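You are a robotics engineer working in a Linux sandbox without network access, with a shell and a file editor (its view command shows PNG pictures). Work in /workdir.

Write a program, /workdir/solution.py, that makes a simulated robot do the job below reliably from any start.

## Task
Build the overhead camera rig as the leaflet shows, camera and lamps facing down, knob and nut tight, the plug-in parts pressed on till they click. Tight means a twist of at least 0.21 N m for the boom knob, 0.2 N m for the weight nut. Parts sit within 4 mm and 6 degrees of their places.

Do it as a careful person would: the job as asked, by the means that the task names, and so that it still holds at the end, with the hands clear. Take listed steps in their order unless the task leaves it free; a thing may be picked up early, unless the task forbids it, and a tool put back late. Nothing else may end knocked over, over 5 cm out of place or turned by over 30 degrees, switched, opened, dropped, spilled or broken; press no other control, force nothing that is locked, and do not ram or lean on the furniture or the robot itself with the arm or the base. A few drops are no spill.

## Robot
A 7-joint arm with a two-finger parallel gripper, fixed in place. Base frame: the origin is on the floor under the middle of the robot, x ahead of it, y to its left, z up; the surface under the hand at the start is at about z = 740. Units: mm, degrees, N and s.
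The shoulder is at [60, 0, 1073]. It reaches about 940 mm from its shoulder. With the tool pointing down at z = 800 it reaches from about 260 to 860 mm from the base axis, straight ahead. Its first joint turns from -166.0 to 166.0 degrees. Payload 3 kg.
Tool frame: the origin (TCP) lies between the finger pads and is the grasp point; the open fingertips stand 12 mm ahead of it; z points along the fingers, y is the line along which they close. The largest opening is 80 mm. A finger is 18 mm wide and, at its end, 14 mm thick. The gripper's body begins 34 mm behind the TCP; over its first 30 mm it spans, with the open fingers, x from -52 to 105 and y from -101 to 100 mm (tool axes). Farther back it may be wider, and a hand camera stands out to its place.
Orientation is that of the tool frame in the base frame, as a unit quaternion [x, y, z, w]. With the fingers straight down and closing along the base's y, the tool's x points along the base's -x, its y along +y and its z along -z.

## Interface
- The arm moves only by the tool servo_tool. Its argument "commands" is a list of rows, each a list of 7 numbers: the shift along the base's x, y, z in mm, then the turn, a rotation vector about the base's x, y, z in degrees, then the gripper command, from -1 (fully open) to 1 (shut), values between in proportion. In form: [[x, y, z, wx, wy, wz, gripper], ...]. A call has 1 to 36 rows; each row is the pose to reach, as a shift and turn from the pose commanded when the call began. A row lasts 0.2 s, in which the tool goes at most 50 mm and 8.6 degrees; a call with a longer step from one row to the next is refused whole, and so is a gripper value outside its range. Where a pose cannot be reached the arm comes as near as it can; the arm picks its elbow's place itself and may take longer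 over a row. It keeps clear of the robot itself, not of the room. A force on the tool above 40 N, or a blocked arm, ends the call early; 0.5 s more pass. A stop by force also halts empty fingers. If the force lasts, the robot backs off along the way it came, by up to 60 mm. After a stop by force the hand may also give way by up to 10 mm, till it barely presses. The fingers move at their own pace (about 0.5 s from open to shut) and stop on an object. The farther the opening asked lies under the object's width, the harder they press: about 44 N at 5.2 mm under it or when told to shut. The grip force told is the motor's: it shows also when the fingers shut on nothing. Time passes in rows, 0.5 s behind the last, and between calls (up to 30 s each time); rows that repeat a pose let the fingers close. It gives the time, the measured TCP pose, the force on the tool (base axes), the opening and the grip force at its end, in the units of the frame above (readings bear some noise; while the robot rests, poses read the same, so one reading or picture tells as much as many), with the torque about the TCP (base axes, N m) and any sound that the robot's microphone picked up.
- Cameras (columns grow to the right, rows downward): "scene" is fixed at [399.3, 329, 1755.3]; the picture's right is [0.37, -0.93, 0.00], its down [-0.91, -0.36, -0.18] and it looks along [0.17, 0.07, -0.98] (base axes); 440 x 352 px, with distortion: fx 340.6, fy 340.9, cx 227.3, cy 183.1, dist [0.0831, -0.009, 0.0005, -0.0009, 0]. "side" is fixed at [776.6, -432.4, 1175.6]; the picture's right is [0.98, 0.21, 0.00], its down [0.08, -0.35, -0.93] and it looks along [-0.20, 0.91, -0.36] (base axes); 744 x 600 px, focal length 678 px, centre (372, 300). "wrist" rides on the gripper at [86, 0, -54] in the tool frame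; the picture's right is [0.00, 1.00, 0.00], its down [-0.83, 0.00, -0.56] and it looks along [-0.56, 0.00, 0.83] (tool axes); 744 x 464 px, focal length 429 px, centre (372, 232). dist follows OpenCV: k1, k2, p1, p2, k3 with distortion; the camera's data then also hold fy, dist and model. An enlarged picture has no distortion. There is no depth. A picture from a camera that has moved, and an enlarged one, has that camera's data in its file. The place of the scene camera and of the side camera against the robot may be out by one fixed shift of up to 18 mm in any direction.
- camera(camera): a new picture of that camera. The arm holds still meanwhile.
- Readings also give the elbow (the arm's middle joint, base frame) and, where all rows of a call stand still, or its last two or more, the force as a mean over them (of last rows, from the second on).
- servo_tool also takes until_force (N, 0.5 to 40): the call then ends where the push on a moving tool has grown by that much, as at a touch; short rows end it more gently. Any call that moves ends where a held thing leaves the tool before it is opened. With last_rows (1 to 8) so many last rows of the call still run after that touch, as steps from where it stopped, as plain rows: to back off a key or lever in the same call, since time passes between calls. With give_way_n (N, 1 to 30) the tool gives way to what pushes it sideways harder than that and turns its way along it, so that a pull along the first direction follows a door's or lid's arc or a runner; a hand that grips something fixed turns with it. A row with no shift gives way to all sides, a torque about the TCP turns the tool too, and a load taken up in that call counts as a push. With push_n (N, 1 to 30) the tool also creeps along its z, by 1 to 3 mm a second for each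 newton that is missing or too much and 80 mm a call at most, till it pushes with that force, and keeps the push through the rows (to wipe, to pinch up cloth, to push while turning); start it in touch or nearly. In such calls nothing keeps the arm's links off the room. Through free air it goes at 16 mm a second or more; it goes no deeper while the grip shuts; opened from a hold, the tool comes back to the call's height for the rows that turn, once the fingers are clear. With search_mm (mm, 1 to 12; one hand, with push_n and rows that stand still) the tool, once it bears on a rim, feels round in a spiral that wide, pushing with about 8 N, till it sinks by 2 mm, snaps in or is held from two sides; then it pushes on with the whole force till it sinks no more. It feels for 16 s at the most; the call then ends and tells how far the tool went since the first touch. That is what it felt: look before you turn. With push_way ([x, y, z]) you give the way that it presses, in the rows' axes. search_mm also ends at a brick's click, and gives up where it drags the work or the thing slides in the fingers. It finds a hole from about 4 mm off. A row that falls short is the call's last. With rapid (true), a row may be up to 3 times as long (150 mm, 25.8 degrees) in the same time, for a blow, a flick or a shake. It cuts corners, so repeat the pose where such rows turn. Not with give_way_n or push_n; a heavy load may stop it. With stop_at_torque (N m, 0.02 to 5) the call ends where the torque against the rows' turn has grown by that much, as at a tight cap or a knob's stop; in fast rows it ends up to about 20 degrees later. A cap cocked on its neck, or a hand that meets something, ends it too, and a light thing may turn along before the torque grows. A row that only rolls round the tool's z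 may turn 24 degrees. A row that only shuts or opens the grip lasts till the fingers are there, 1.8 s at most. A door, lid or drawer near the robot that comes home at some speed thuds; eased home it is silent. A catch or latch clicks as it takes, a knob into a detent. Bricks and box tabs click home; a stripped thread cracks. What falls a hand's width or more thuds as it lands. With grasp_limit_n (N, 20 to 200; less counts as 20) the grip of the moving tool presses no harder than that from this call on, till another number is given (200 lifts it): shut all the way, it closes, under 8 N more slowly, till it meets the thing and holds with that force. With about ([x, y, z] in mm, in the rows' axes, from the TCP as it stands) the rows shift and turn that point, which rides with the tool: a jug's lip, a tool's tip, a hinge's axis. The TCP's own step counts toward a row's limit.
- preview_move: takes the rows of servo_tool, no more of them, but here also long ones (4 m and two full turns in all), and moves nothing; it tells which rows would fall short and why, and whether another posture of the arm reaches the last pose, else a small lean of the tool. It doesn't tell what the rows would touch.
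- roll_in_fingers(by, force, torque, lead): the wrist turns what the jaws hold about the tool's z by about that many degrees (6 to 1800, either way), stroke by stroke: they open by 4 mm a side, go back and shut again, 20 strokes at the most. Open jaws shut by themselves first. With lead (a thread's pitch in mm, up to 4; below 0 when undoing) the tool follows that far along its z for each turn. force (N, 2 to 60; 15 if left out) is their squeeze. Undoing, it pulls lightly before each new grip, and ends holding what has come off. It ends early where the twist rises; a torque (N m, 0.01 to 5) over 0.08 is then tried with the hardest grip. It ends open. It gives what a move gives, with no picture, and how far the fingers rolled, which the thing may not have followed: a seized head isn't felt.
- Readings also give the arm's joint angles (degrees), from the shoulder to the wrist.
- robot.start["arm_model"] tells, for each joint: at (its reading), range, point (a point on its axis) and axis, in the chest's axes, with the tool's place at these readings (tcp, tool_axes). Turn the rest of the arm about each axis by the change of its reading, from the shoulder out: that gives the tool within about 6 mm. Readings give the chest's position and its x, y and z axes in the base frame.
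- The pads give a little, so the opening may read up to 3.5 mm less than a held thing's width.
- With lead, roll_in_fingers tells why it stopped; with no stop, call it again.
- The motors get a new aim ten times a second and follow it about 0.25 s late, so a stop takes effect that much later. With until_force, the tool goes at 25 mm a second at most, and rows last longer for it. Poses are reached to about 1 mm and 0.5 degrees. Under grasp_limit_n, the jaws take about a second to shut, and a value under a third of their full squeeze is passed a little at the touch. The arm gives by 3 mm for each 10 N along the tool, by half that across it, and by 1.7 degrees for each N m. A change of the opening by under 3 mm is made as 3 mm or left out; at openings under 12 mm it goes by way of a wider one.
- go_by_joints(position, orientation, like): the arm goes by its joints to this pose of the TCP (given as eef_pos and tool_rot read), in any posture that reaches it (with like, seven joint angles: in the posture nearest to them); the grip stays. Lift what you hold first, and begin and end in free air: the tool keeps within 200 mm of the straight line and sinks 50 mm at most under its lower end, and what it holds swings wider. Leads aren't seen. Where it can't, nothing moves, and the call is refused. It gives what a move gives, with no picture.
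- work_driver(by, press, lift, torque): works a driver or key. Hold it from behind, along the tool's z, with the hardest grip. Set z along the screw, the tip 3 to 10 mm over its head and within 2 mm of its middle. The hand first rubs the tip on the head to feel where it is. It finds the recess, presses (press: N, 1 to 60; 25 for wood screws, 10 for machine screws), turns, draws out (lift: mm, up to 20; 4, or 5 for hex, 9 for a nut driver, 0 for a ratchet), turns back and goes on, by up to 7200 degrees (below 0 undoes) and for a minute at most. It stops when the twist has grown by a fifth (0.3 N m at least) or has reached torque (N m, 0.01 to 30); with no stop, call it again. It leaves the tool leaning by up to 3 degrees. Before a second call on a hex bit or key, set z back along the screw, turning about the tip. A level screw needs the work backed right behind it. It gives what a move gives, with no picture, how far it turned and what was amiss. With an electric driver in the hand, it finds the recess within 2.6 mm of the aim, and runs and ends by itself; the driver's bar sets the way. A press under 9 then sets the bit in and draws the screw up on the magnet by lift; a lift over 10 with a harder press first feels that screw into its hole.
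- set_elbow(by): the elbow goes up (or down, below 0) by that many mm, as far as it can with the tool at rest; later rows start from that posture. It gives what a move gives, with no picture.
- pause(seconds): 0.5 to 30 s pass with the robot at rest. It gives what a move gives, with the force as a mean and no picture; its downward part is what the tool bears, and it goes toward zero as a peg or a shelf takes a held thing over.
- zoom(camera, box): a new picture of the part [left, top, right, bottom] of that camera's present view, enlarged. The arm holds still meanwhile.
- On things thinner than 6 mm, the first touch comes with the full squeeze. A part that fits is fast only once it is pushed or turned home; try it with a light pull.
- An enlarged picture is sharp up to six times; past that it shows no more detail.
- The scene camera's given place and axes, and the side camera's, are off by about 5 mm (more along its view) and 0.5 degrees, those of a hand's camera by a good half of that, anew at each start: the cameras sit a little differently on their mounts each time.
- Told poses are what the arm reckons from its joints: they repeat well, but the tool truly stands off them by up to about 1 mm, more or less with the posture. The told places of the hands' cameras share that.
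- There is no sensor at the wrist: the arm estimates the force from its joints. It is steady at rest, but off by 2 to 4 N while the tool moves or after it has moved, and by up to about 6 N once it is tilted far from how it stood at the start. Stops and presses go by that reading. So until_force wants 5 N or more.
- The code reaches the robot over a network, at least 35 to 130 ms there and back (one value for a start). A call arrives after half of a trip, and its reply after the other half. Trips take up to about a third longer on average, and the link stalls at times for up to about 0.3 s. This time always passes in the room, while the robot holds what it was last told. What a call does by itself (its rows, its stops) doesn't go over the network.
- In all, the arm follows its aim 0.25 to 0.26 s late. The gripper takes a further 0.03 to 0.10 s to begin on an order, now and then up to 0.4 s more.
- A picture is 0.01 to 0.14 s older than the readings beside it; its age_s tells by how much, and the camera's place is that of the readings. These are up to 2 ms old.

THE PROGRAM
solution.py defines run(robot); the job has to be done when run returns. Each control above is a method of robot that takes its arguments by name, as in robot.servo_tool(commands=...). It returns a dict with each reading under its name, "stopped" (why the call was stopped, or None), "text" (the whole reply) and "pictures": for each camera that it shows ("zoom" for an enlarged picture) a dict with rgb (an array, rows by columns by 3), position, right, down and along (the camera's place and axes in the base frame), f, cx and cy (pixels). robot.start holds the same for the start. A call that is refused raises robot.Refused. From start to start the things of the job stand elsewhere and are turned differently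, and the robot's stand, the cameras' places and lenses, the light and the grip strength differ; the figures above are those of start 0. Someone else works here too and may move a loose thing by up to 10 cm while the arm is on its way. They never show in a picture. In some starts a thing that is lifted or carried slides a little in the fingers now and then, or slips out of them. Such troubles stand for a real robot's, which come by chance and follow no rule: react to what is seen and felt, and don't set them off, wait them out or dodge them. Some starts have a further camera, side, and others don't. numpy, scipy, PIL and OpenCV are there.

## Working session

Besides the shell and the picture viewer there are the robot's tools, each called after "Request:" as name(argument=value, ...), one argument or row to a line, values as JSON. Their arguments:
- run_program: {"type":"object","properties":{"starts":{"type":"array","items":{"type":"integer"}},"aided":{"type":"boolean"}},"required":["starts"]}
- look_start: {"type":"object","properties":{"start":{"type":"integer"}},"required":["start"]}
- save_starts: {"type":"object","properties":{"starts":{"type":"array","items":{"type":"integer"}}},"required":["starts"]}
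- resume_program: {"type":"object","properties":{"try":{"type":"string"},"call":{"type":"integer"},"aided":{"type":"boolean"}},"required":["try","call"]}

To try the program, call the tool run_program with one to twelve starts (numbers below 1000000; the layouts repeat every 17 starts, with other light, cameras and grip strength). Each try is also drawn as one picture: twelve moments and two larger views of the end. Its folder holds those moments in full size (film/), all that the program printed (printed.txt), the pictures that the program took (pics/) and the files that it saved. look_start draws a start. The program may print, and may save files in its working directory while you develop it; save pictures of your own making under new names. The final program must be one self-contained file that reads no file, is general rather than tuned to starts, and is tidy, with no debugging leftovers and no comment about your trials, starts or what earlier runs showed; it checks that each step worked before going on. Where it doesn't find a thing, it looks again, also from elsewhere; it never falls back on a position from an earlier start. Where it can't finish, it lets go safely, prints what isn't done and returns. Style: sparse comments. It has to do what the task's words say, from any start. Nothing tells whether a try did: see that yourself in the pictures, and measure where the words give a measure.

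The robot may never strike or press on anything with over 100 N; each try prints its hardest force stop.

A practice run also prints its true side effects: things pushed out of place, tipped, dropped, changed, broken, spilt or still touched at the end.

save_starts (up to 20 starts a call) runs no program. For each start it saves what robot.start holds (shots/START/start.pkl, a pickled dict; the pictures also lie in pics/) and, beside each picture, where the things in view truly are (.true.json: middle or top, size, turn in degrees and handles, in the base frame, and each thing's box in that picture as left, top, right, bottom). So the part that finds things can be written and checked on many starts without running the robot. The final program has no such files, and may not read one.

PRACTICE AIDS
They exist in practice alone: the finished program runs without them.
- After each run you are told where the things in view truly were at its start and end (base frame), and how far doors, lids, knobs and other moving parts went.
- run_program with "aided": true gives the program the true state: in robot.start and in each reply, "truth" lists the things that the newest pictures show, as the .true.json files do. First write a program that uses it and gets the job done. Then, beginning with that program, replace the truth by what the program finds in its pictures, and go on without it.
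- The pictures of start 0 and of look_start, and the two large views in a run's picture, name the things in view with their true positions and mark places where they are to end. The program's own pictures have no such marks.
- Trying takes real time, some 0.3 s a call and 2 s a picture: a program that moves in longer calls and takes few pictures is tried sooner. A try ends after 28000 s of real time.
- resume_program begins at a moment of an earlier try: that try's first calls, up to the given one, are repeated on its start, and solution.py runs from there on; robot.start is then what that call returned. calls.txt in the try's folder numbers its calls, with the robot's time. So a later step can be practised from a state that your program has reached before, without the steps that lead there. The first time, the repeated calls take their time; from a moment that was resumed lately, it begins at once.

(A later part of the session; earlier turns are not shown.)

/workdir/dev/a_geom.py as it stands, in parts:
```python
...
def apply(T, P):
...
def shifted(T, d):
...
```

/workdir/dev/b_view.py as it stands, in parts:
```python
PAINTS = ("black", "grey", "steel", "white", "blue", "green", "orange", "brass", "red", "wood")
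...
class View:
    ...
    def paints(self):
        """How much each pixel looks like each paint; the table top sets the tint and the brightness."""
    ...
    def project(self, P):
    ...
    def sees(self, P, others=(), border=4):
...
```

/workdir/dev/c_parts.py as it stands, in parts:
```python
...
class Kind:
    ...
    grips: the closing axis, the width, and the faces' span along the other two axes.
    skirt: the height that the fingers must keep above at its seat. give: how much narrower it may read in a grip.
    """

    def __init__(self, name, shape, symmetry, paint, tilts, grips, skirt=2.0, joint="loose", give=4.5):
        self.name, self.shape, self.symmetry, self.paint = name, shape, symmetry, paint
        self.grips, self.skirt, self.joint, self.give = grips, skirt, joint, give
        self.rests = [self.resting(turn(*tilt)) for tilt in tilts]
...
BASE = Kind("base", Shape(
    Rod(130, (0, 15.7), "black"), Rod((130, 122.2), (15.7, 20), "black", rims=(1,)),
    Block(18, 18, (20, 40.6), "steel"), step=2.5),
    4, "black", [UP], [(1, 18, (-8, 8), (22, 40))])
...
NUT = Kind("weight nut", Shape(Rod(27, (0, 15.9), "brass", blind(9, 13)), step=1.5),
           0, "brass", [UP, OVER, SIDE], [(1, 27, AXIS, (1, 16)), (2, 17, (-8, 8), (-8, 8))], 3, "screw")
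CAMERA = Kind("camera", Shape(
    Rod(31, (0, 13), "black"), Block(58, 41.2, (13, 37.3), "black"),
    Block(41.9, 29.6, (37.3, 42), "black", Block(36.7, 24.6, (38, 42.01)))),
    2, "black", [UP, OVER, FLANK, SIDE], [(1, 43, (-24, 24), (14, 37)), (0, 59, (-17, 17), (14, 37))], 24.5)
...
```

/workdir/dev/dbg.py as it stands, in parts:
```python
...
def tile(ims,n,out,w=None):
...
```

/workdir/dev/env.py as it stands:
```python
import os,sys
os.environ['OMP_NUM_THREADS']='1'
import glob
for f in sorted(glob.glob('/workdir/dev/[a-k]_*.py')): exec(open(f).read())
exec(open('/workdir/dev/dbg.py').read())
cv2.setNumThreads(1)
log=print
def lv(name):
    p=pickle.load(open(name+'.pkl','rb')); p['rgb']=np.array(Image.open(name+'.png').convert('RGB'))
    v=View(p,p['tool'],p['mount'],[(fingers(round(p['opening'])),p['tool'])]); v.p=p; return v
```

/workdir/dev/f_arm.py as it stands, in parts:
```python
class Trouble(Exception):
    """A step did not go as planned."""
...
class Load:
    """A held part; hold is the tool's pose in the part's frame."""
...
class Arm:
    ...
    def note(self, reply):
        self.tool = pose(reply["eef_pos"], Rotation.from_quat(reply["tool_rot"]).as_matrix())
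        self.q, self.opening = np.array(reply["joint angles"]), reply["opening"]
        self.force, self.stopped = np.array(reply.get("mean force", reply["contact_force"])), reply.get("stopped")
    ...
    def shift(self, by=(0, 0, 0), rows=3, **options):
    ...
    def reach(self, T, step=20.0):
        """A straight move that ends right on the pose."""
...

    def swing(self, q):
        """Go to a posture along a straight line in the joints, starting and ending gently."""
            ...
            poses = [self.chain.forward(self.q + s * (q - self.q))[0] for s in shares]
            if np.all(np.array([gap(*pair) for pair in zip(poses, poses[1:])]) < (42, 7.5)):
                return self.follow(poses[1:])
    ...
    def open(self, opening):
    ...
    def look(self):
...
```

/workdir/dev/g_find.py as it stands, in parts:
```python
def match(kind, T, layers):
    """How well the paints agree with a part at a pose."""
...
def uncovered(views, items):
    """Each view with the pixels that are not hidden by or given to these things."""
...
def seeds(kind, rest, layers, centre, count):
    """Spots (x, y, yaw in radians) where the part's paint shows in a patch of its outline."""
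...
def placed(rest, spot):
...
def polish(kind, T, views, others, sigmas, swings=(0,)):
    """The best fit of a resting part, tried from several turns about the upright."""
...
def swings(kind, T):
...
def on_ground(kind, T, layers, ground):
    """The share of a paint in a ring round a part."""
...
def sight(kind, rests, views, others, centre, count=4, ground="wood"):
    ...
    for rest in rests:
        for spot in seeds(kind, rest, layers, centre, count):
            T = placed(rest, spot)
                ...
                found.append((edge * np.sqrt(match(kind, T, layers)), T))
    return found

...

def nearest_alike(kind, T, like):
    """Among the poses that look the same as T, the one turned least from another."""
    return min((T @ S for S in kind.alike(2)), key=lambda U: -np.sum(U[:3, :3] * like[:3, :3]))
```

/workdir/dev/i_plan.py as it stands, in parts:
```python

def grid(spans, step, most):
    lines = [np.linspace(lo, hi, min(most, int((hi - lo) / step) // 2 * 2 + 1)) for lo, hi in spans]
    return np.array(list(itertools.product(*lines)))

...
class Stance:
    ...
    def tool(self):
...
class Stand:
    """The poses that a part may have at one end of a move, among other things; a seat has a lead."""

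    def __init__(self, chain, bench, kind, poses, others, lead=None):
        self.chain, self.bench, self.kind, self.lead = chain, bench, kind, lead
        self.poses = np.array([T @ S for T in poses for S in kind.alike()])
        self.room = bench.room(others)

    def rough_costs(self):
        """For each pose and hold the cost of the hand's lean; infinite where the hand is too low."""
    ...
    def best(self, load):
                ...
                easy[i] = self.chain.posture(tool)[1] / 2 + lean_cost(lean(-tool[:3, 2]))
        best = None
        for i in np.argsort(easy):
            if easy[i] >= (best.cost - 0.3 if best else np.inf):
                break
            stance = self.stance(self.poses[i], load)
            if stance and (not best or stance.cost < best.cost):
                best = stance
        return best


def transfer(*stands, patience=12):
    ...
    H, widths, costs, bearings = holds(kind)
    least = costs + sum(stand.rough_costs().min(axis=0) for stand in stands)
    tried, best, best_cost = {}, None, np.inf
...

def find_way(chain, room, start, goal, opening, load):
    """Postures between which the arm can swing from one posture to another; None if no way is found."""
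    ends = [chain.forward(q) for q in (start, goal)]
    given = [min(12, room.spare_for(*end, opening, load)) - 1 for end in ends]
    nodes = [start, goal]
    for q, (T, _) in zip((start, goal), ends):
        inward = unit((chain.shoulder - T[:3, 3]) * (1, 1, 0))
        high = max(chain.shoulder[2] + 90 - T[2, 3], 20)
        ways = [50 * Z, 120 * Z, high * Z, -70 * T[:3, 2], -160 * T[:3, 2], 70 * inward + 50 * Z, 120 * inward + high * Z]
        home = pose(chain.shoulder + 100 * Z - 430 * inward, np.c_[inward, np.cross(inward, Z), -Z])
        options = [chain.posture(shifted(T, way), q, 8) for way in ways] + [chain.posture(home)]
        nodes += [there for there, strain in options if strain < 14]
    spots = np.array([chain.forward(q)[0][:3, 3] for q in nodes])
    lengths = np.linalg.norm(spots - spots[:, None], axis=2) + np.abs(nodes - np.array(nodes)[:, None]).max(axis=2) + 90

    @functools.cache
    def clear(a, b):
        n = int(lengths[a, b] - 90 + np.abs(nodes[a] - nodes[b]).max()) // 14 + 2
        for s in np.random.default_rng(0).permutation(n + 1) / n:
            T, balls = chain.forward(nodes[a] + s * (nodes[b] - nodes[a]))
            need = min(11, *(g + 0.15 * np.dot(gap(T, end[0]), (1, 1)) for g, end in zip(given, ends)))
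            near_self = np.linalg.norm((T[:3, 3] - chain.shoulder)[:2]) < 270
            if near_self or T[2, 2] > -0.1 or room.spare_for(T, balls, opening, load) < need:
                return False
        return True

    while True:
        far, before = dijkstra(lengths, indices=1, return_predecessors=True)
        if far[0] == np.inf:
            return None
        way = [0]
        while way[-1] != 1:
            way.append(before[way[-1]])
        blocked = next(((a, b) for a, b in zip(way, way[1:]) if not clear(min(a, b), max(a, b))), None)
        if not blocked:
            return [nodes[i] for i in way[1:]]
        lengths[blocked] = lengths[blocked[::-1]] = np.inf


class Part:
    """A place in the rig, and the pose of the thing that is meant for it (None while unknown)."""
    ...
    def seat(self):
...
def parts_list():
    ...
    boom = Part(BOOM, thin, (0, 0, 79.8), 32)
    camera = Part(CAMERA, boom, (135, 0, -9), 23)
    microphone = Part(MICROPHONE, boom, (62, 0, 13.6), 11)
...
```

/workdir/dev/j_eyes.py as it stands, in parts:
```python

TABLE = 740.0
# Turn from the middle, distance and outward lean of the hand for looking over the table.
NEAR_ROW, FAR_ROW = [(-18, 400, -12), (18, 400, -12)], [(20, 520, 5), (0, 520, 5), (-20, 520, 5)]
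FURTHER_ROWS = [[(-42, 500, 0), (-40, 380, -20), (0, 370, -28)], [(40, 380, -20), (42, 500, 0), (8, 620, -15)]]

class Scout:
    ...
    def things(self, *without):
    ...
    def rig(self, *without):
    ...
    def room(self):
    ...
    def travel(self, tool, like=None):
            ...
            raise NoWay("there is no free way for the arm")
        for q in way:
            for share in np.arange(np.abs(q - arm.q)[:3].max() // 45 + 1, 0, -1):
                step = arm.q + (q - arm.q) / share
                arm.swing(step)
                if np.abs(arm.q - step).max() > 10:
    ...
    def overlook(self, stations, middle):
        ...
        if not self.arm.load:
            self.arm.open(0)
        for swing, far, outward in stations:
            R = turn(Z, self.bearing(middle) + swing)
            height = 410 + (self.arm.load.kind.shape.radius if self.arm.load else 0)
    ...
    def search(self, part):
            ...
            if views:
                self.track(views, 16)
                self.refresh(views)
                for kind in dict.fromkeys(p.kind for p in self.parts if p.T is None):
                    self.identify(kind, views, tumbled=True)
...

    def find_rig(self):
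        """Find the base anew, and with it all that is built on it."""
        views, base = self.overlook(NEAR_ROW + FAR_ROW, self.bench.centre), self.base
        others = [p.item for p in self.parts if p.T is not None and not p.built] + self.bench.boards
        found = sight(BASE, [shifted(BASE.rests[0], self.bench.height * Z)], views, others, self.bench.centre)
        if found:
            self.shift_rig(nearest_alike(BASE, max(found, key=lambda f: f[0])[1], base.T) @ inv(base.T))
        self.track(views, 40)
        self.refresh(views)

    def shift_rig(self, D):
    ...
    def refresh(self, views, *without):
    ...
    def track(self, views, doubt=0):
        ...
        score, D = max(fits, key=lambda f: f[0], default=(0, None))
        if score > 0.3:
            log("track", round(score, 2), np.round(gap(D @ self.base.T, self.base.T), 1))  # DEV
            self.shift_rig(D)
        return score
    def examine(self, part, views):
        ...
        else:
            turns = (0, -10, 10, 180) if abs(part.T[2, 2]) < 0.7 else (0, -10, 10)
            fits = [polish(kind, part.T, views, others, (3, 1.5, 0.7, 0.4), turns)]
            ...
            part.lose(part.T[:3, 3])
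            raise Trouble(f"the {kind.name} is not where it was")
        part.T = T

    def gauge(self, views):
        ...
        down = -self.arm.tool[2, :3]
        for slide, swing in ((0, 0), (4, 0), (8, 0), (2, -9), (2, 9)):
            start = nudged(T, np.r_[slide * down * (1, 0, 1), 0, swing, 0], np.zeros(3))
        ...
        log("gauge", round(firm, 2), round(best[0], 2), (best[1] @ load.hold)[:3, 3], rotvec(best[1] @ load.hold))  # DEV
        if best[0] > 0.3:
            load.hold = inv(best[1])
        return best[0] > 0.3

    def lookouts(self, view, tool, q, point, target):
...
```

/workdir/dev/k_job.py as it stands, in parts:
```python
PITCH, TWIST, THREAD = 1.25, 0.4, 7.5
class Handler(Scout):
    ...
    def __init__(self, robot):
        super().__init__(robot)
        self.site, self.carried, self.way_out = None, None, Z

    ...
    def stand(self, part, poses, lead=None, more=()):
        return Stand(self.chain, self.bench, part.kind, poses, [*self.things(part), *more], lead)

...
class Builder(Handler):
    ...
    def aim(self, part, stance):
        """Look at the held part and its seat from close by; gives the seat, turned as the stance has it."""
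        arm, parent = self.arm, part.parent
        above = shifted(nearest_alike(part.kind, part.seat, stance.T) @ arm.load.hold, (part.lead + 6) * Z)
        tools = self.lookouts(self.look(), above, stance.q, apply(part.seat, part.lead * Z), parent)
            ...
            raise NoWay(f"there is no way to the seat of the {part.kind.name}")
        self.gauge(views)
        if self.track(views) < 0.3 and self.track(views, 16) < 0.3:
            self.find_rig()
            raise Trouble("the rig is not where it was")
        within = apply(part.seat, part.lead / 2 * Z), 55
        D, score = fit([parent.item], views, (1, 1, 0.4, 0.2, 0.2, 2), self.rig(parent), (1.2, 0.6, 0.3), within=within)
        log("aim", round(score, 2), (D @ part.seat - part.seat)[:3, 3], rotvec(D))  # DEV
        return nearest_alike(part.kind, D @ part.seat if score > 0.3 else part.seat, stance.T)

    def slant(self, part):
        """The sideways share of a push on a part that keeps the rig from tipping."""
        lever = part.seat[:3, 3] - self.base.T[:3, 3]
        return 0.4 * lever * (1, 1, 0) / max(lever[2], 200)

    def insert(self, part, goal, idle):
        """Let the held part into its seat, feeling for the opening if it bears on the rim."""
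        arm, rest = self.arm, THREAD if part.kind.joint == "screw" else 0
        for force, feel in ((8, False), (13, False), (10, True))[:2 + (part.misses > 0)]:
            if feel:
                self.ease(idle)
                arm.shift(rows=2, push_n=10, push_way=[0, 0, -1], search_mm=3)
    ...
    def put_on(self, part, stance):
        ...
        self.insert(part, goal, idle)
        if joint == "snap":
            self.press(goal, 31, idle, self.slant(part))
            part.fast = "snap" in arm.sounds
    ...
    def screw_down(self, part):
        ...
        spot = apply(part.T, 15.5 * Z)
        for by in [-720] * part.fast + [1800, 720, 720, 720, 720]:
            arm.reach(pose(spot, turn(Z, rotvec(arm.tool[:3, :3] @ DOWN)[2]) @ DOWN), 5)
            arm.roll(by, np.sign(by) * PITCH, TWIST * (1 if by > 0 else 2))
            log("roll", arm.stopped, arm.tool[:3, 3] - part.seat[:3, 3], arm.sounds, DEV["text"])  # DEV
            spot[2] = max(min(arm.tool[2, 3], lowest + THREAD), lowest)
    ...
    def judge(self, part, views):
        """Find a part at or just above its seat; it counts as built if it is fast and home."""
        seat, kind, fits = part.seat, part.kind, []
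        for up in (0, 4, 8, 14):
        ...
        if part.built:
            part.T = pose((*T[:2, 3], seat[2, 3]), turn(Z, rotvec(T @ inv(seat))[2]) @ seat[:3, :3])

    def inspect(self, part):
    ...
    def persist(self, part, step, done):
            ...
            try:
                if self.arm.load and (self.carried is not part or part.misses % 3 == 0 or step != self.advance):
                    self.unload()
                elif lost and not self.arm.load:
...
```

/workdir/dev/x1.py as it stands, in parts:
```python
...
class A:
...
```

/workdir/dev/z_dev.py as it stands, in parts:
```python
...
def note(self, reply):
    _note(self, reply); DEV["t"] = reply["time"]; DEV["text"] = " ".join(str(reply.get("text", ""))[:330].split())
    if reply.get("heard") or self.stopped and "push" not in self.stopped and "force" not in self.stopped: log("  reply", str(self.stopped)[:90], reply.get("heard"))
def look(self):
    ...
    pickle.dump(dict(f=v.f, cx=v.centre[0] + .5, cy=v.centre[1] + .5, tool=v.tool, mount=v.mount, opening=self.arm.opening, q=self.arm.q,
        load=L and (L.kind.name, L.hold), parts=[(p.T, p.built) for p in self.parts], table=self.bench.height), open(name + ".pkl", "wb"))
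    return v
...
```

View /tmp/m.png

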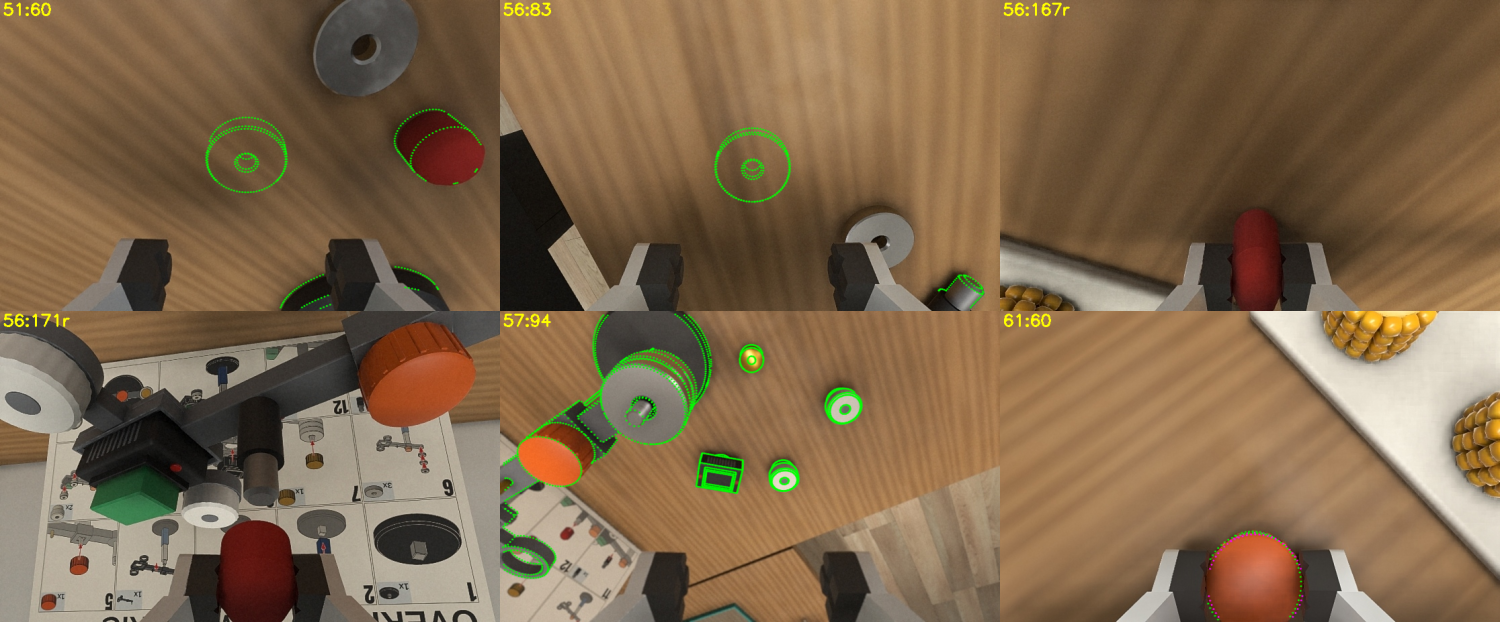

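```bash
cd /workdir; cat > dev/stats.py <<'E'
import re,glob,sys,collections,numpy as np
S=collections.defaultdict(list)
for f in [g for r in sys.argv[1:] for g in glob.glob(f'/workdir/runs/{r}_start*/log.txt')]:
    kind=None
    for l in open(f):
        l=re.sub(r'np.float\d+\(([^)]*)\)',r'\1',l); w=l.split(None,1)
        if len(w)<2: continue
        t=w[1]; n=[float(x) for x in re.findall(r'-?\d+\.?\d*',t)]; name=re.match(r'(\w+) ([a-z ]*)',t)
        if not name: continue
        c,k=name.group(1),name.group(2).strip()
        if c=='grip': kind=k; S['grip',k].append(n[1])
        if c=='gauge': S['gauge',kind].append(n[1]-.06*(n[1]-n[0]>.055 and n[1]-n[0]<.065))
        if c in('track','aim'): S[c,kind].append(n[0])
        if c in('examine','judge'): S[c,k].append(n[0]); S[c+'P',k].append(n[1])
        if c=='judge' and 'True' in t: S['dz',k].append(n[4])
        if c=='identify' and n: S['ident',k].append(n[0])
cols='ident examine examineP grip gauge track aim judge judgeP dz'.split()
print(' '*9,*[f'{c:>9}' for c in cols])
for k in dict.fromkeys(k for _,k in S if k):
    print(f'{k[:9]:9}',*[(f'{min(v):.2f}/{np.median(v):.2f}'.replace('0.','.') if c!='dz' else f'{min(v):.1f}/{max(v):.1f}').rjust(9) if (v:=S.get((c,k))) else ' '*9 for c in cols])
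E
python3 dev/stats.py 020; sh lg.sh 57 zzz 100 | grep -E 'identify weight|gone'
```

```text
              ident   examine  examineP      grip     gauge     track       aim     judge    judgeP        dz
base        .52/.67                                                                                          
boom        .56/.65   .75/.82   .78/.83 19.60/31.70   .77/.83   .47/.80   .72/.75   .79/.82   .91/.91 -1.4/-0.5
thick pol   .59/.74   .84/.91   .84/.89 27.00/27.00   .78/.96   .31/.72   .17/.72   .13/.88   .01/.78  -0.2/0.2
camera      .56/.57   .64/.64   .75/.83 42.50/42.70   .62/.69   .66/.72   .61/.61   .71/.71   .90/.90   1.2/1.2
boom knob   .60/.76   .82/.87   .69/.84 31.10/31.70   .75/.81   .62/.73   .56/.62   .82/.84   .80/.84  -0.5/0.4
battery     .67/.69   .58/.69   .87/.90 23.00/23.20   .67/.71   .67/.74   .64/.64   .64/.66   .94/.95   1.3/1.7
windshiel   .71/.82   .80/.84   .88/.89 16.20/16.20   .40/.42   .74/.74   .78/.78                              
counterwe   .74/.80   .10/.72   .00/.96 38.50/39.00   .68/.78   .62/.69   .62/.71   .70/.80   .88/.96   0.2/1.0
lamp        .60/.67   .76/.81   .83/.87 38.50/38.70   .74/.77   .59/.71   .57/.62   .74/.76   .67/.80  -0.2/0.5
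microphon   .59/.73   .86/.89   .85/.88 18.40/47.00   .53/.93   .65/.73   .62/.62   .89/.89   .96/.96   0.1/0.1
thin pole   .60/.65   .68/.77   .84/.94 22.20/22.20   .63/.80   .62/.77   .76/.80   .82/.85   .91/.95  -0.0/1.1
weight nu   .50/.72   .74/.79   .86/.88 25.60/25.60   .81/.82   .74/.78   .69/.69   .81/.81   .88/.88 -0.3/-0.3
35|9 identify weight nut []
58|14 identify weight nut [0.5]
```

```bash
cd /workdir; cat > /tmp/a.py <<'E'
__name__='x'; exec(open('/workdir/dev/show.py').read())
np.set_printoptions(precision=2,suppress=True,linewidth=200)
out=[]
for s,N in ((57,(1,2,3,4,5,7)),(53,(1,2,3,4,5,7)),(61,(1,2,3,4,5,7))):
    parts=rv(s,25).parts; T=shifted(NUT.rests[0],(*parts[8].T[:2,3],740)); V=[rv(s,n) for n in N]; o=[p.item for p in parts if p.kind is not NUT]
    L=uncovered(V[:5],o); print(s,match(NUT,T,L),on_ground(NUT,T,L,'wood'),seeds(NUT,shifted(NUT.rests[0],740*Z),L,parts[0].T[:3,3],3)[:,:2].ravel(),T[:2,3])
    for v in V:
        uv,z=v.project(apply(T,8*Z)); h=int(22*v.f/z)
        if not v.sees(apply(T,8*Z)[None])[0]: continue
        c=lambda im:cv2.resize(cv2.getRectSubPix(im,(2*h,2*h),tuple(map(float,uv))),(130,130),interpolation=cv2.INTER_CUBIC)
        out.append(np.vstack([c(v.rgb),np.dstack([c((v.paints[PAINTS.index(k)]*255).astype(np.uint8)) for k in('orange','brass','wood')])]))
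tile(out[:11],11,'/tmp/m.png',130)
E
python3 /tmp/a.py
```

```text
57 0.6877461014935132 0.9827626 [ 754.28 -626.62  598.28 -623.62  676.28 -626.62] [ 538.71 -120.95]Traceback (most recent call last):
  File "/tmp/a.py", line 6, in <module>
    L=uncovered(V[:5],o); print(s,match(NUT,T,L),on_ground(NUT,T,L,'wood'),seeds(NUT,shifted(NUT.rests[0],740*Z),L,parts[0].T[:3,3],3)[:,:2].ravel(),T[:2,3])
  File "<string>", line 21, in uncovered
  File "<string>", line 53, in cover
  File "<string>", line 41, in apply
TypeError: 'NoneType' object is not subscriptable
```

View /tmp/m.png

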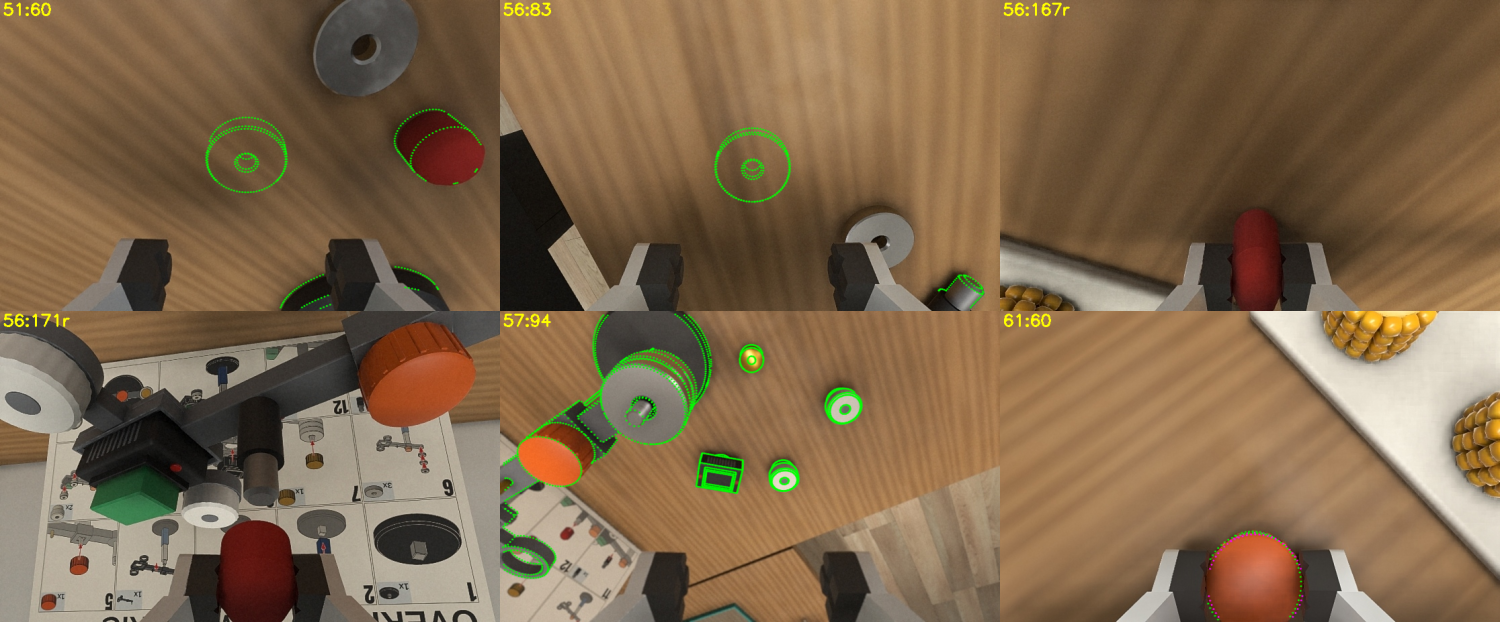

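```bash
cd /workdir/dev; cat > sub.py <<'E'
def sub(f,a,b):
    s=open('/workdir/dev/'+f).read(); assert s.count(a)==1,(f,s.count(a),a); open('/workdir/dev/'+f,'w').write(s.replace(a,b))
def cut(f,a,b,new):
    s=open('/workdir/dev/'+f).read(); i=s.index(a); j=s.index(b,i+1) if b else len(s); open('/workdir/dev/'+f,'w').write(s[:i]+new+s[j:])
E
python3 - <<'E'
from sub import *
cut('g_find.py',"        for spot in seeds(kind, rest, layers, centre, count):","    return found",'''        starts = (placed(rest, spot) for spot in seeds(kind, rest, layers, centre, 30))
        likely = (T for T in starts if match(kind, T, layers) > 0.25 and on_ground(kind, T, layers, ground) > 0.3)
        for start in itertools.islice(likely, count):
            edge, T = polish(kind, start, views, others, (4, 2, 1), swings(kind, start))
            found.append((edge * np.sqrt(match(kind, T, layers)), T))
''')
cut('g_find.py','def nearest_alike',None,'''def nearest_alike(kind, T, like):
    """Among the poses that look the same as T, the one turned least from another."""
    M = T[:3, :3].T @ like[:3, :3]
    angle, step = np.degrees(np.arctan2(M[1, 0] - M[0, 1], M[0, 0] + M[1, 1])), 360 / (kind.symmetry or 3600)
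    return T @ pose(R=turn(Z, step * round(angle / step)))
''')
# planner
sub('i_plan.py','''    """The poses that a part may have at one end of a move, among other things; a seat has a lead."""

    def __init__(self, chain, bench, kind, poses, others, lead=None):
        self.chain, self.bench, self.kind, self.lead = chain, bench, kind, lead
''','''    """The poses that a part may have at one end of a move, among other things; a seat has a lead.

    whim adds chance to the costs, so that a move that failed is planned otherwise the next time.
    """

    def __init__(self, chain, bench, kind, poses, others, lead=None, whim=0):
        self.chain, self.bench, self.kind, self.lead, self.whim = chain, bench, kind, lead, whim
''')
sub('i_plan.py','''        best = None
        for i in np.argsort(easy):
            if easy[i] >= (best.cost - 0.3 if best else np.inf):
                break
            stance = self.stance(self.poses[i], load)
            if stance and (not best or stance.cost < best.cost):
                best = stance
        return best
''','''        chance, best, best_cost = self.whim * RANDOM.random(len(tools)), None, np.inf
        for i in np.argsort(easy + chance):
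            if easy[i] + chance[i] >= best_cost - 0.3:
                break
            stance = self.stance(self.poses[i], load)
            if stance and stance.cost + chance[i] < best_cost:
                best, best_cost = stance, stance.cost + chance[i]
        return best
''')
sub('i_plan.py',"    least = costs + sum(","    costs = costs + stands[0].whim * RANDOM.random(bearings.max() + 1)[bearings]\n    least = costs + sum(")
sub('i_plan.py',"\n\ndef grid(","\n\nRANDOM = np.random.default_rng(0)\n\n\ndef grid(")
cut('i_plan.py','def find_way','class Part','''def find_way(chain, room, start, goal, opening, load):
    """Postures between which the arm can swing to a goal, each with the speed that the room there allows."""
    ends = [chain.forward(q) for q in (start, goal)]
    given = [min(12, room.spare_for(*end, opening, load)) - 1 for end in ends]
    nodes = [start, goal]
    for q, (T, _) in zip((start, goal), ends):
        inward = unit((chain.shoulder - T[:3, 3]) * (1, 1, 0))
        high, aside = max(chain.shoulder[2] + 90 - T[2, 3], 20) * Z, np.cross(inward, Z)
        ways = [50 * Z, 120 * Z, high, -70 * T[:3, 2], -160 * T[:3, 2], 70 * inward + 50 * Z, 120 * inward + high,
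                60 * aside + 50 * Z, -60 * aside + 50 * Z]
        home = pose(chain.shoulder + 100 * Z - 430 * inward, np.c_[inward, aside, -Z])
        options = [chain.posture(shifted(T, way), q, 8) for way in ways] + [chain.posture(home)]
        nodes += [there for there, strain in options if strain < 14]
    spots = np.array([chain.forward(q)[0][:3, 3] for q in nodes])
    lengths = np.linalg.norm(spots - spots[:, None], axis=2) + np.abs(nodes - np.array(nodes)[:, None]).max(axis=2)
    costs, speeds = lengths + 90, {}

    def speed(a, b):
        n, pace = int(lengths[a, b] + np.abs(nodes[a] - nodes[b]).max()) // 12 + 2, 1.0
        for s in RANDOM.permutation(n + 1) / n:
            T, balls = chain.forward(nodes[a] + s * (nodes[b] - nodes[a]))
            far = np.array([sum(gap(T, end[0])) for end in ends])
            spare = room.spare_for(T, balls, opening, load)
            near_self = np.linalg.norm((T[:3, 3] - chain.shoulder)[:2]) < 250
            if near_self or T[2, 2] > -0.1 or spare < min(8, *(given + 0.08 * (far - 250).clip(0))):
                return 0
            pace = pace if spare > min(11, *(given + 0.15 * far)) else 0.3
        return pace

    while True:
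        far, before = dijkstra(costs, indices=1, return_predecessors=True)
        if far[0] == np.inf:
            return []
        way = [0]
        while way[-1] != 1:
            way.append(before[way[-1]])
        legs = list(zip(way, way[1:]))
        leg = next((leg for leg in legs if leg not in speeds), None)
        if not leg:
            return [(nodes[leg[1]], speeds[leg]) for leg in legs]
        speeds[leg] = speeds[leg[::-1]] = speed(*leg)
        costs[leg] = costs[leg[::-1]] = costs[leg] / speeds[leg] ** 2 if speeds[leg] else np.inf


''')
sub('i_plan.py','Part(CAMERA, boom, (135, 0, -9), 23)','Part(CAMERA, boom, (135, 0, -8.1), 23)')
sub('f_arm.py','def swing(self, q):','def swing(self, q, speed):')
sub('f_arm.py',"for pair in zip(poses, poses[1:])]) < (42, 7.5)):","for pair in zip(poses, poses[1:])]) / speed < (42, 7.5)):")
sub('j_eyes.py',"        for q in way:\n","        for q, speed in way:\n")
sub('j_eyes.py',"arm.swing(step)","arm.swing(step, speed)")
sub('j_eyes.py',"""                self.track(views, 16)
                self.refresh(views)
""","""                if self.base.built and self.track(views, 16) < AGREE and stations:
                    self.find_rig(views)
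                self.refresh(views)
""")
sub('j_eyes.py','''    def find_rig(self):
        """Find the base anew, and with it all that is built on it."""
        views, base = self.overlook(NEAR_ROW + FAR_ROW, self.bench.centre), self.base
''','''    def find_rig(self, views):
        """Find the base anew, and with it all that is built on it."""
        base = self.base
''')
sub('j_eyes.py','''        if found:
            self.shift_rig(nearest_alike(BASE, max(found, key=lambda f: f[0])[1], base.T) @ inv(base.T))
        self.track(views, 40)
        self.refresh(views)
''','''        mark, T = max(found, key=lambda f: f[0], default=(0, None))
        if mark > 0.3:
            self.shift_rig(nearest_alike(BASE, T, base.T) @ inv(base.T))
            self.bench.claim(*base.item)
        self.track(views, 40)
''')
sub('j_eyes.py',"        if score > 0.3:\n            log(\"track\", round(score, 2), np.round(gap(D @ self.base.T, self.base.T), 1))  # DEV\n","        log(\"track\", round(score, 2), D is None or np.round(gap(D @ self.base.T, self.base.T), 1))  # DEV\n        if score > AGREE:\n")
sub('j_eyes.py',"TABLE = 740.0\n","TABLE = 740.0\n# The share of a model's edges that the pictures must bear out.\nAGREE = 0.42\n")
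sub('j_eyes.py',"turns = (0, -10, 10, 180) if abs(part.T[2, 2]) < 0.7 else (0, -10, 10)","turns = (0, -10, 10, 180) if abs(part.T[2, 2]) < 0.7 else (0, -10, 10) if kind.symmetry else (0,)")
sub('j_eyes.py',"""not where it was")
        part.T = T
""","""not where it was")
        part.T = nearest_alike(kind, T, part.T)
""")
sub('j_eyes.py',"""        if best[0] > 0.3:
            load.hold = inv(best[1])
        return best[0] > 0.3
""","""        if best[0] > AGREE + 0.08:
            load.hold = inv(best[1])
""")
sub('j_eyes.py',"for slide, swing in ((0, 0), (4, 0), (8, 0), (2, -9), (2, 9)):","for slide, swing in ((0, 0), (4, 0), (8, 0), (14, 0), (2, -9), (2, 9)):")
# job
sub('k_job.py',"[*self.things(part), *more], lead)","[*self.things(part), *more], lead, self.whim)")
sub('k_job.py',"self.site, self.carried, self.way_out = None, None, Z","self.site, self.carried, self.way_out, self.whim = None, None, Z, 0")
sub('k_job.py',"""            try:
                if self.arm.load and""","""            self.whim = 2 * max(part.misses - 1, 0)
            try:
                if self.arm.load and""")
cut('k_job.py',"        self.gauge(views)\n        if self.track(views) < 0.3","    def slant",'''        self.gauge(views)
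        if self.track(views) < AGREE + 0.1 and self.track(views, 16) < AGREE:
            self.find_rig(self.overlook(NEAR_ROW + FAR_ROW, self.bench.centre))
            raise Trouble("the rig is not where it was")
        return nearest_alike(part.kind, self.seat_in(views, part), stance.T)

    def seat_in(self, views, part):
        """A part's seat, measured on the nearby edges of what bears it."""
        parent, within = part.parent, (apply(part.seat, part.lead / 2 * Z), 55)
        others = self.rig(parent, part) + ([(part.kind.shape, part.seat)] if part.T is not None else [])
        D, score = fit([parent.item], views, (1, 1, 0.6, 0.3, 0.3, 2), others, (1.2, 0.6, 0.3), within=within)
        log("aim", round(score, 2), (D @ part.seat - part.seat)[:3, 3], rotvec(D))  # DEV
        return D @ part.seat if score > AGREE else part.seat

''')
sub('k_job.py',"        arm, parent = self.arm, part.parent\n        above","        arm, parent = self.arm, part.parent\n        above")
sub('k_job.py',"seat, kind, fits = part.seat, part.kind, []","seat, kind, fits = self.seat_in(views, part), part.kind, []")
sub('k_job.py',"""            part.T = pose((*T[:2, 3], seat[2, 3]), turn(Z, rotvec(T @ inv(seat))[2]) @ seat[:3, :3])
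""","""            found = inv(seat) @ T
            part.T = part.seat @ pose(found[:3, 3] * (1, 1, 0), turn(Z, rotvec(found)[2]))
""")
sub('k_job.py',"""        for force, feel in ((8, False), (13, False), (10, True))[:2 + (part.misses > 0)]:
            if feel:
""","""        for force, feel in ((8, False), (12, False), (10, True), (10, True)):
            if feel:
""")
sub('k_job.py',"        arm.open(0)\n        log(\"grip\", part.kind.name, stance.load.width, arm.opening, arm.force)  # DEV\n        if not -part.kind.give < arm.opening - stance.load.width < 3.5:",
"        arm.open(stance.load.width - 2.5 if part.kind.soft else 0)\n        log(\"grip\", part.kind.name, stance.load.width, arm.opening, arm.squeeze, arm.force)  # DEV\n        if abs(arm.opening + 0.5 - stance.load.width) > 4:")
sub('k_job.py',"""        if joint == "snap":
            self.press""","""        if part.kind.soft:
            arm.grip = 1 - 18 / 40
            arm.shift()
        if joint == "snap":
            self.press""")
sub('k_job.py',"for by in [-720] * part.fast + [1800, 720, 720, 720, 720]:","for by in [-720] * part.fast + [1800] + [900] * 7:")
sub('k_job.py',"arm.sounds, DEV[\"text\"])  # DEV","arm.sounds, DEV[\"tail\"])  # DEV")
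sub('f_arm.py','''        self.q, self.opening = np.array(reply["joint angles"]), reply["opening"]''','''        self.q, self.opening, self.squeeze = np.array(reply["joint angles"]), reply["opening"], reply["finger_force"]''')
sub('c_parts.py','joint="loose", give=4.5):','joint="loose", soft=False):')
sub('c_parts.py','self.joint, self.give = grips, skirt, joint, give','self.joint, self.soft = grips, skirt, joint, soft')
sub('c_parts.py',' give: how much narrower it may read in a grip.','')
sub('c_parts.py','give=16','soft=True')
sub('z_dev.py','DEV["t"] = reply["time"];','DEV["t"] = reply["time"]; DEV["tail"] = {k: v for k, v in reply.items() if "roll" in k or "turn" in k} or " ".join(str(reply.get("text", ""))[-150:].split());')
sub('z_dev.py','''parts=[(p.T, p.built) for p in self.parts], table=self.bench.height)''','''parts=[(p.T, p.built) for p in self.parts], table=self.bench.height, flags=[(p.perched, p.fast, p.tumbled) for p in self.parts])''')
E
cat > resume.py <<'E'
"""resume.py RUNDIR VIEW [extra.py]: solution.py that goes on from the state at that view; prints the call number"""
import sys,pickle,base64,glob,subprocess,zlib
d='/workdir/runs/'+sys.argv[1]; n=int(sys.argv[2])
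p=pickle.load(open(f'{d}/v{n:03d}.pkl','rb')); b=pickle.load(open(f'{d}/bench.pkl','rb'))
subprocess.run('cd /workdir; sh build.sh a_ b_ c_ d_k e_ f_ g_ h_ i_ j_ k_ z_',shell=True)
s=open('/workdir/solution.py').read()+f'''
import base64, zlib
STATE = pickle.loads(zlib.decompress(base64.b64decode({base64.b64encode(zlib.compress(pickle.dumps((p,b))))!r})))
def survey(self):
    p, b = STATE; self.bench.__dict__.update(b); self.arm.mount = p["mount"]; self.charted = True
    for k, (x, (T, built)) in enumerate(zip(self.parts, p["parts"])):
        x.T, x.built = T, built; x.fast = x.fast or built
        if "flags" in p: x.perched, x.fast, x.tumbled = p["flags"][k]
    self.site = self.base.T
    if p["load"]:
        self.carried = x = next(x for x in self.parts if x.kind.name == p["load"][0] and not x.built); x.misses = 1
        self.arm.load = Load(x.kind, p["load"][1], self.arm.opening); self.arm.grip = 1.0
Builder.survey = survey
if STATE[0]["parts"][0][1]: Builder.choose_site = lambda self: None
'''+(open(sys.argv[3]).read() if len(sys.argv)>3 else '')
open('/workdir/solution.py','w').write(s)
print([l for l in open(d+'/calls.txt') if 'camera' in l][n-1])
E
cat > x_torque.py <<'E'
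def work(self):
    self.survey(); arm, part = self.arm, self.parts[4]
    def screw_down(part):
        spot = apply(part.T, 15.5 * Z); lowest = part.seat[2, 3] + 15.5
        for by, force, torque in [(720, 15, .3), (720, 30, .3)] + [(900, 30, .3)] * 4:
            arm.reach(pose(spot, turn(Z, rotvec(arm.tool[:3, :3] @ DOWN)[2]) @ DOWN), 5)
            r = arm.robot.roll_in_fingers(by=by, force=force, torque=torque, lead=PITCH); arm.note(r); arm.grip = 1 - arm.opening / 40
            spot[2] = max(min(arm.tool[2, 3], lowest + THREAD), lowest); self.judge(part, [self.look()])
            log("roll", by, force, arm.tool[:3, 3] - part.seat[:3, 3], r["text"][-230:].replace("\n", " "))
            if arm.stopped: break
        for torque in (.3, .4, .5, .65, .8, 1.0, 1.3):
            r = arm.robot.roll_in_fingers(by=90, force=30, torque=torque, lead=PITCH); arm.note(r); arm.grip = 1 - arm.opening / 40
            v = [self.look()]; self.track(v, 16)
            log("roll", torque, r["ft_torque"], np.degrees(np.arctan2(self.base.T[1, 0], self.base.T[0, 0])).round(1), r["text"][-200:].replace("\n", " "))
        raise Trouble("end")
    self.screw_down = screw_down; self.advance(part)
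Builder.work = work
E
cd ..; python3 dev/resume.py 020_start56 55 dev/x_torque.py; python3 -m py_compile solution.py
```

```text
250 396.0 s camera
```

Request:
resume_program(
  try="020_start56",
  call=250,
)

```text
start 56: the program crashed; ended at 397 s after 0 calls; force stops 0; side effects: none; picture: runs/021_start56/film.png
truly, at the start (base frame, mm): rig base middle [765.0, -23.0, 761.0], turned -68.0 degrees; boom arm middle [755.0, -262.0, 768.0], turned -90.0 degrees; counterweight middle [618.0, 19.0, 745.0], turned -132.0 degrees; counterweight middle [364.0, 44.0, 745.0], turned 17.0 degrees; counterweight middle [553.0, 98.0, 745.0], turned 92.0 degrees; small camera middle [584.0, -72.0, 761.0], turned 129.0 degrees; puck lamp middle [713.0, 179.0, 755.0], turned -27.0 degrees; puck lamp middle [835.0, 138.0, 755.0], turned -173.0 degrees; thick pole middle [531.0, 219.0, 753.0], turned -164.0 degrees; thin pole middle [705.0, 116.0, 796.0], turned -69.0 degrees; boom knob middle [541.0, -235.0, 749.0], turned 119.0 degrees; weight nut middle [640.0, 108.0, 748.0], turned 91.0 degrees; camera battery middle [516.0, -374.0, 749.0], turned -178.0 degrees; plug-in microphone middle [460.0, -83.0, 750.0], turned 51.0 degrees; foam windshield middle [662.0, -491.0, 755.0], turned -147.0 degrees
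truly, at the end (base frame, mm): rig base middle [765.0, -23.0, 761.0], turned -68.0 degrees; boom arm middle [780.0, -63.0, 952.0], turned -68.0 degrees; counterweight middle [618.0, 19.0, 745.0], turned -132.0 degrees; counterweight middle [364.0, 44.0, 745.0], turned 17.0 degrees; counterweight middle [553.0, 98.0, 745.0], turned 92.0 degrees; small camera middle [584.0, -72.0, 761.0], turned 129.0 degrees; puck lamp middle [713.0, 179.0, 755.0], turned -27.0 degrees; puck lamp middle [835.0, 138.0, 755.0], turned -173.0 degrees; thick pole middle [765.0, -23.0, 813.0], turned -158.0 degrees; thin pole middle [765.0, -23.0, 902.0], turned 22.0 degrees; boom knob middle [600.0, -299.0, 749.0], turned 121.0 degrees; weight nut middle [640.0, 108.0, 748.0], turned 91.0 degrees; camera battery middle [516.0, -374.0, 749.0], turned -178.0 degrees; plug-in microphone middle [460.0, -83.0, 750.0], turned 51.0 degrees; foam windshield middle [662.0, -491.0, 755.0], turned -147.0 degrees; leaflet middle [949.0, -123.0, 882.0], turned -90.0 degrees
CRASH  1979, in init
    def init(self, robot): _init(self, robot); DEV["job"] = self
                           ~~~~~^^^^^^^^^^^^^
  File "solution.py", line 1256, in __init__
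    scene = camera_of(robot.start["pictures"]["scene"])
                      ~~~~~~~~~~~~~~~~~~~~~~~^^^^^^^^^
KeyError: 'scene'

Traceback (most recent call last):
  File "solution.py", line 1984, in run
    pickle.dump({k: v for k, v in vars(DEV["job"].bench).items() if k != "boards"}, open("bench.pkl", "wb"))
                                       ^^^^^^^^^^^^^^^^
AttributeError: 'NoneType' object has no attribute 'bench'
```

```bash
cd /workdir; python3 - <<'E'
import sys; sys.path.insert(0,'dev')
from sub import *
sub('resume.py',"subprocess.run(","st=pickle.load(open('/workdir/shots/0/start.pkl','rb')); p['model']=st['arm_model']; p['scene']={k:v for k,v in st['pictures']['scene'].items() if k!='rgb'}\nsubprocess.run(")
sub('resume.py',"Builder.survey = survey\n","""Builder.survey = survey
_run2 = run
def run(robot):
    robot.start.setdefault("arm_model", STATE[0]["model"]); robot.start["pictures"].setdefault("scene", STATE[0]["scene"]); _run2(robot)
""")
sub('x_torque.py',"self.screw_down = screw_down; self.advance(part)","self.screw_down = screw_down; arm.line(shifted(arm.tool, 60 * Z)); self.persist(part, self.advance, lambda: DEV.get('end'))")
sub('x_torque.py','raise Trouble("end")',"DEV['end'] = 1; arm.line(shifted(arm.tool, 60 * Z))")
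E
python3 dev/resume.py 020_start56 48 dev/x_torque.py; python3 -m py_compile solution.py
```

```text
225 358.1 s camera
```

Request:
resume_program(
  try="020_start56",
  call=250,
)

```text
start 56: the program ran to its end; ended at 770 s after 92 calls; force stops 0; side effects: none; picture: runs/022_start56/film.png
truly, at the start (base frame, mm): rig base middle [765.0, -23.0, 761.0], turned -68.0 degrees; boom arm middle [755.0, -262.0, 768.0], turned -90.0 degrees; counterweight middle [618.0, 19.0, 745.0], turned -132.0 degrees; counterweight middle [364.0, 44.0, 745.0], turned 17.0 degrees; counterweight middle [553.0, 98.0, 745.0], turned 92.0 degrees; small camera middle [584.0, -72.0, 761.0], turned 129.0 degrees; puck lamp middle [713.0, 179.0, 755.0], turned -27.0 degrees; puck lamp middle [835.0, 138.0, 755.0], turned -173.0 degrees; thick pole middle [531.0, 219.0, 753.0], turned -164.0 degrees; thin pole middle [705.0, 116.0, 796.0], turned -69.0 degrees; boom knob middle [541.0, -235.0, 749.0], turned 119.0 degrees; weight nut middle [640.0, 108.0, 748.0], turned 91.0 degrees; camera battery middle [516.0, -374.0, 749.0], turned -178.0 degrees; plug-in microphone middle [460.0, -83.0, 750.0], turned 51.0 degrees; foam windshield middle [662.0, -491.0, 755.0], turned -147.0 degrees
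truly, at the end (base frame, mm): rig base middle [765.0, -31.0, 761.0], turned -98.0 degrees; boom arm middle [759.0, -72.0, 953.0], turned -98.0 degrees; counterweight middle [618.0, 19.0, 745.0], turned -132.0 degrees; counterweight middle [364.0, 44.0, 745.0], turned 17.0 degrees; counterweight middle [553.0, 98.0, 745.0], turned 92.0 degrees; small camera middle [584.0, -72.0, 761.0], turned 129.0 degrees; puck lamp middle [713.0, 179.0, 755.0], turned -27.0 degrees; puck lamp middle [835.0, 138.0, 755.0], turned -173.0 degrees; thick pole middle [765.0, -31.0, 813.0], turned 172.0 degrees; thin pole middle [765.0, -31.0, 902.0], turned -8.0 degrees; boom knob middle [765.0, -31.0, 954.0], turned -85.0 degrees; weight nut middle [640.0, 108.0, 748.0], turned 91.0 degrees; camera battery middle [516.0, -374.0, 749.0], turned -178.0 degrees; plug-in microphone middle [460.0, -83.0, 750.0], turned 51.0 degrees; foam windshield middle [662.0, -491.0, 755.0], turned -147.0 degrees
Not done: boom knob, counterweight, counterweight, counterweight, weight nut, camera, battery, lamp, lamp, microphone, windshield
```

```bash
cd /workdir; sh lg.sh 56 'identify|track|gauge|aim|reply' 250
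```

```text
398|0 fetch boom knob [(0.0, 0), (0.0, 0)] [ 0. 0. 19.8]
413|1 examine boom knob 0.11 0.0 [-30.] [3.2 0. ]
413|1 TROUBLE the boom knob is not where it was | time: 413.1 eef_pos: [540.8, -234.9, 820.1] tool_rot: [0.707, 0.708, 0.002, -0.003] contact_force: [0.0, -0.1, -0.8] mean force: [0.06, -0.08, -0.81] ft_torque: [0.04, -0.01, -0.05] opening: 46.8 fing
427|4 fetch boom knob [(0.0, 0), (0.0, 0)] [ 0. 0. 19.8]
437|5 examine boom knob 0.79 0.88 [71. 64. 61. 12.] [1.1 0. ]
444|6 examine boom knob 0.8 0.89 [142. 129. 124. 24.] [0.2 0. ]
451|6 grip boom knob 33 31.3 35.1 [ 0.4 -0.8 0.7]
483|11 press 8 [-3.6 1.4 8.2] [-0.5 1.2 7. ] 
531|12 judge boom knob 0.83 0.58 [-1.9 -1.9 4.8] 0.7 False
531|12 roll 720 15 [-1.4 0.2 21.6] _force: 0.1 joint angles: [10.9, 34.4, -16.2, 86.0, 10.9, 61.3, 59.2] elbow: [303.9, 23.0, 1288.9] chest position: [0.0, 0.1, 1072.9] chest axes: [[1.0, 0.0, 0.0], [0.0, 1.0, 0.0], [0.0, 0.0, 1.0]] fingers rolled: 7
585|13 judge boom knob 0.84 0.59 [-1.8 -1.7 2.6] 0.3 False
585|13 roll 720 30 [-1.4 0.4 18.8] er_force: 0.0 joint angles: [7.7, 33.9, -12.3, 86.6, 8.9, 60.2, 60.5] elbow: [303.1, 15.0, 1290.2] chest position: [0.0, 0.1, 1072.9] chest axes: [[1.0, 0.0, 0.0], [0.0, 1.0, 0.0], [0.0, 0.0, 1.0]] fingers rolled: 7
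647|14 judge boom knob 0.88 0.55 [ 0.2 0.1 -0.1] 0.7 False
647|14 roll 900 30 [-1.2 0.4 15.6] .8, 16.0] elbow: [305.1, 0.2, 1288.1] chest position: [0.0, 0.1, 1072.9] chest axes: [[1.0, 0.0, 0.0], [0.0, 1.0, 0.0], [0.0, 0.0, 1.0]] fingers rolled: 721.0 strokes: 6 stopped: the twist at the wrist rose to the t
659|15 roll 0.3 [0.1, 0.05, -0.02] -69.3 , 1289.1] chest position: [0.0, 0.1, 1072.9] chest axes: [[1.0, 0.0, 0.0], [0.0, 1.0, 0.0], [0.0, 0.0, 1.0]] fingers rolled: 0.0 strokes: 2 stopped: the twist at the wrist rose to the torque asked for
672|16 roll 0.4 [0.12, 0.03, -0.07] -69.3 , 1289.1] chest position: [0.0, 0.1, 1072.9] chest axes: [[1.0, 0.0, 0.0], [0.0, 1.0, 0.0], [0.0, 0.0, 1.0]] fingers rolled: 1.0 strokes: 2 stopped: the twist at the wrist rose to the torque asked for
684|17 roll 0.5 [0.17, 0.0, -0.01] -69.4 , 1289.0] chest position: [0.0, 0.1, 1072.9] chest axes: [[1.0, 0.0, 0.0], [0.0, 1.0, 0.0], [0.0, 0.0, 1.0]] fingers rolled: 1.0 strokes: 2 stopped: the twist at the wrist rose to the torque asked for
703|18 roll 0.65 [0.17, -0.02, -0.03] -69.6 1289.1] chest position: [0.0, 0.1, 1072.9] chest axes: [[1.0, 0.0, 0.0], [0.0, 1.0, 0.0], [0.0, 0.0, 1.0]] fingers rolled: 78.0 strokes: 2 stopped: the twist at the wrist rose to the torque asked for
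719|19 roll 0.8 [-0.02, -0.2, -0.06] -71.3 .3, 34.8, -16.6, 86.4, 10.8, 60.4, 91.9] elbow: [305.1, 25.1, 1287.1] chest position: [0.0, 0.1, 1072.9] chest axes: [[1.0, 0.0, 0.0], [0.0, 1.0, 0.0], [0.0, 0.0, 1.0]] fingers rolled: 90.0 strokes: 2
742|20 roll 1.0 [0.14, 0.01, -0.06] -84.5 7.0, 34.3, -11.3, 86.5, 7.5, 59.9, 62.7] elbow: [305.0, 13.9, 1289.0] chest position: [0.0, 0.1, 1072.9] chest axes: [[1.0, 0.0, 0.0], [0.0, 1.0, 0.0], [0.0, 0.0, 1.0]] fingers rolled: 90.0 strokes: 2
757|21 roll 1.3 [0.2, -0.23, -0.17] -98.5 .0, 34.5, -16.3, 87.1, 10.2, 59.5, 90.7] elbow: [304.1, 24.1, 1289.1] chest position: [0.0, 0.1, 1072.9] chest axes: [[1.0, 0.0, 0.0], [0.0, 1.0, 0.0], [0.0, 0.0, 1.0]] fingers rolled: 90.0 strokes: 2
762|24 judge boom knob 0.84 0.87 [-0. 0.1 -0.3] 0.2 False
770|25 END cpu 13
```

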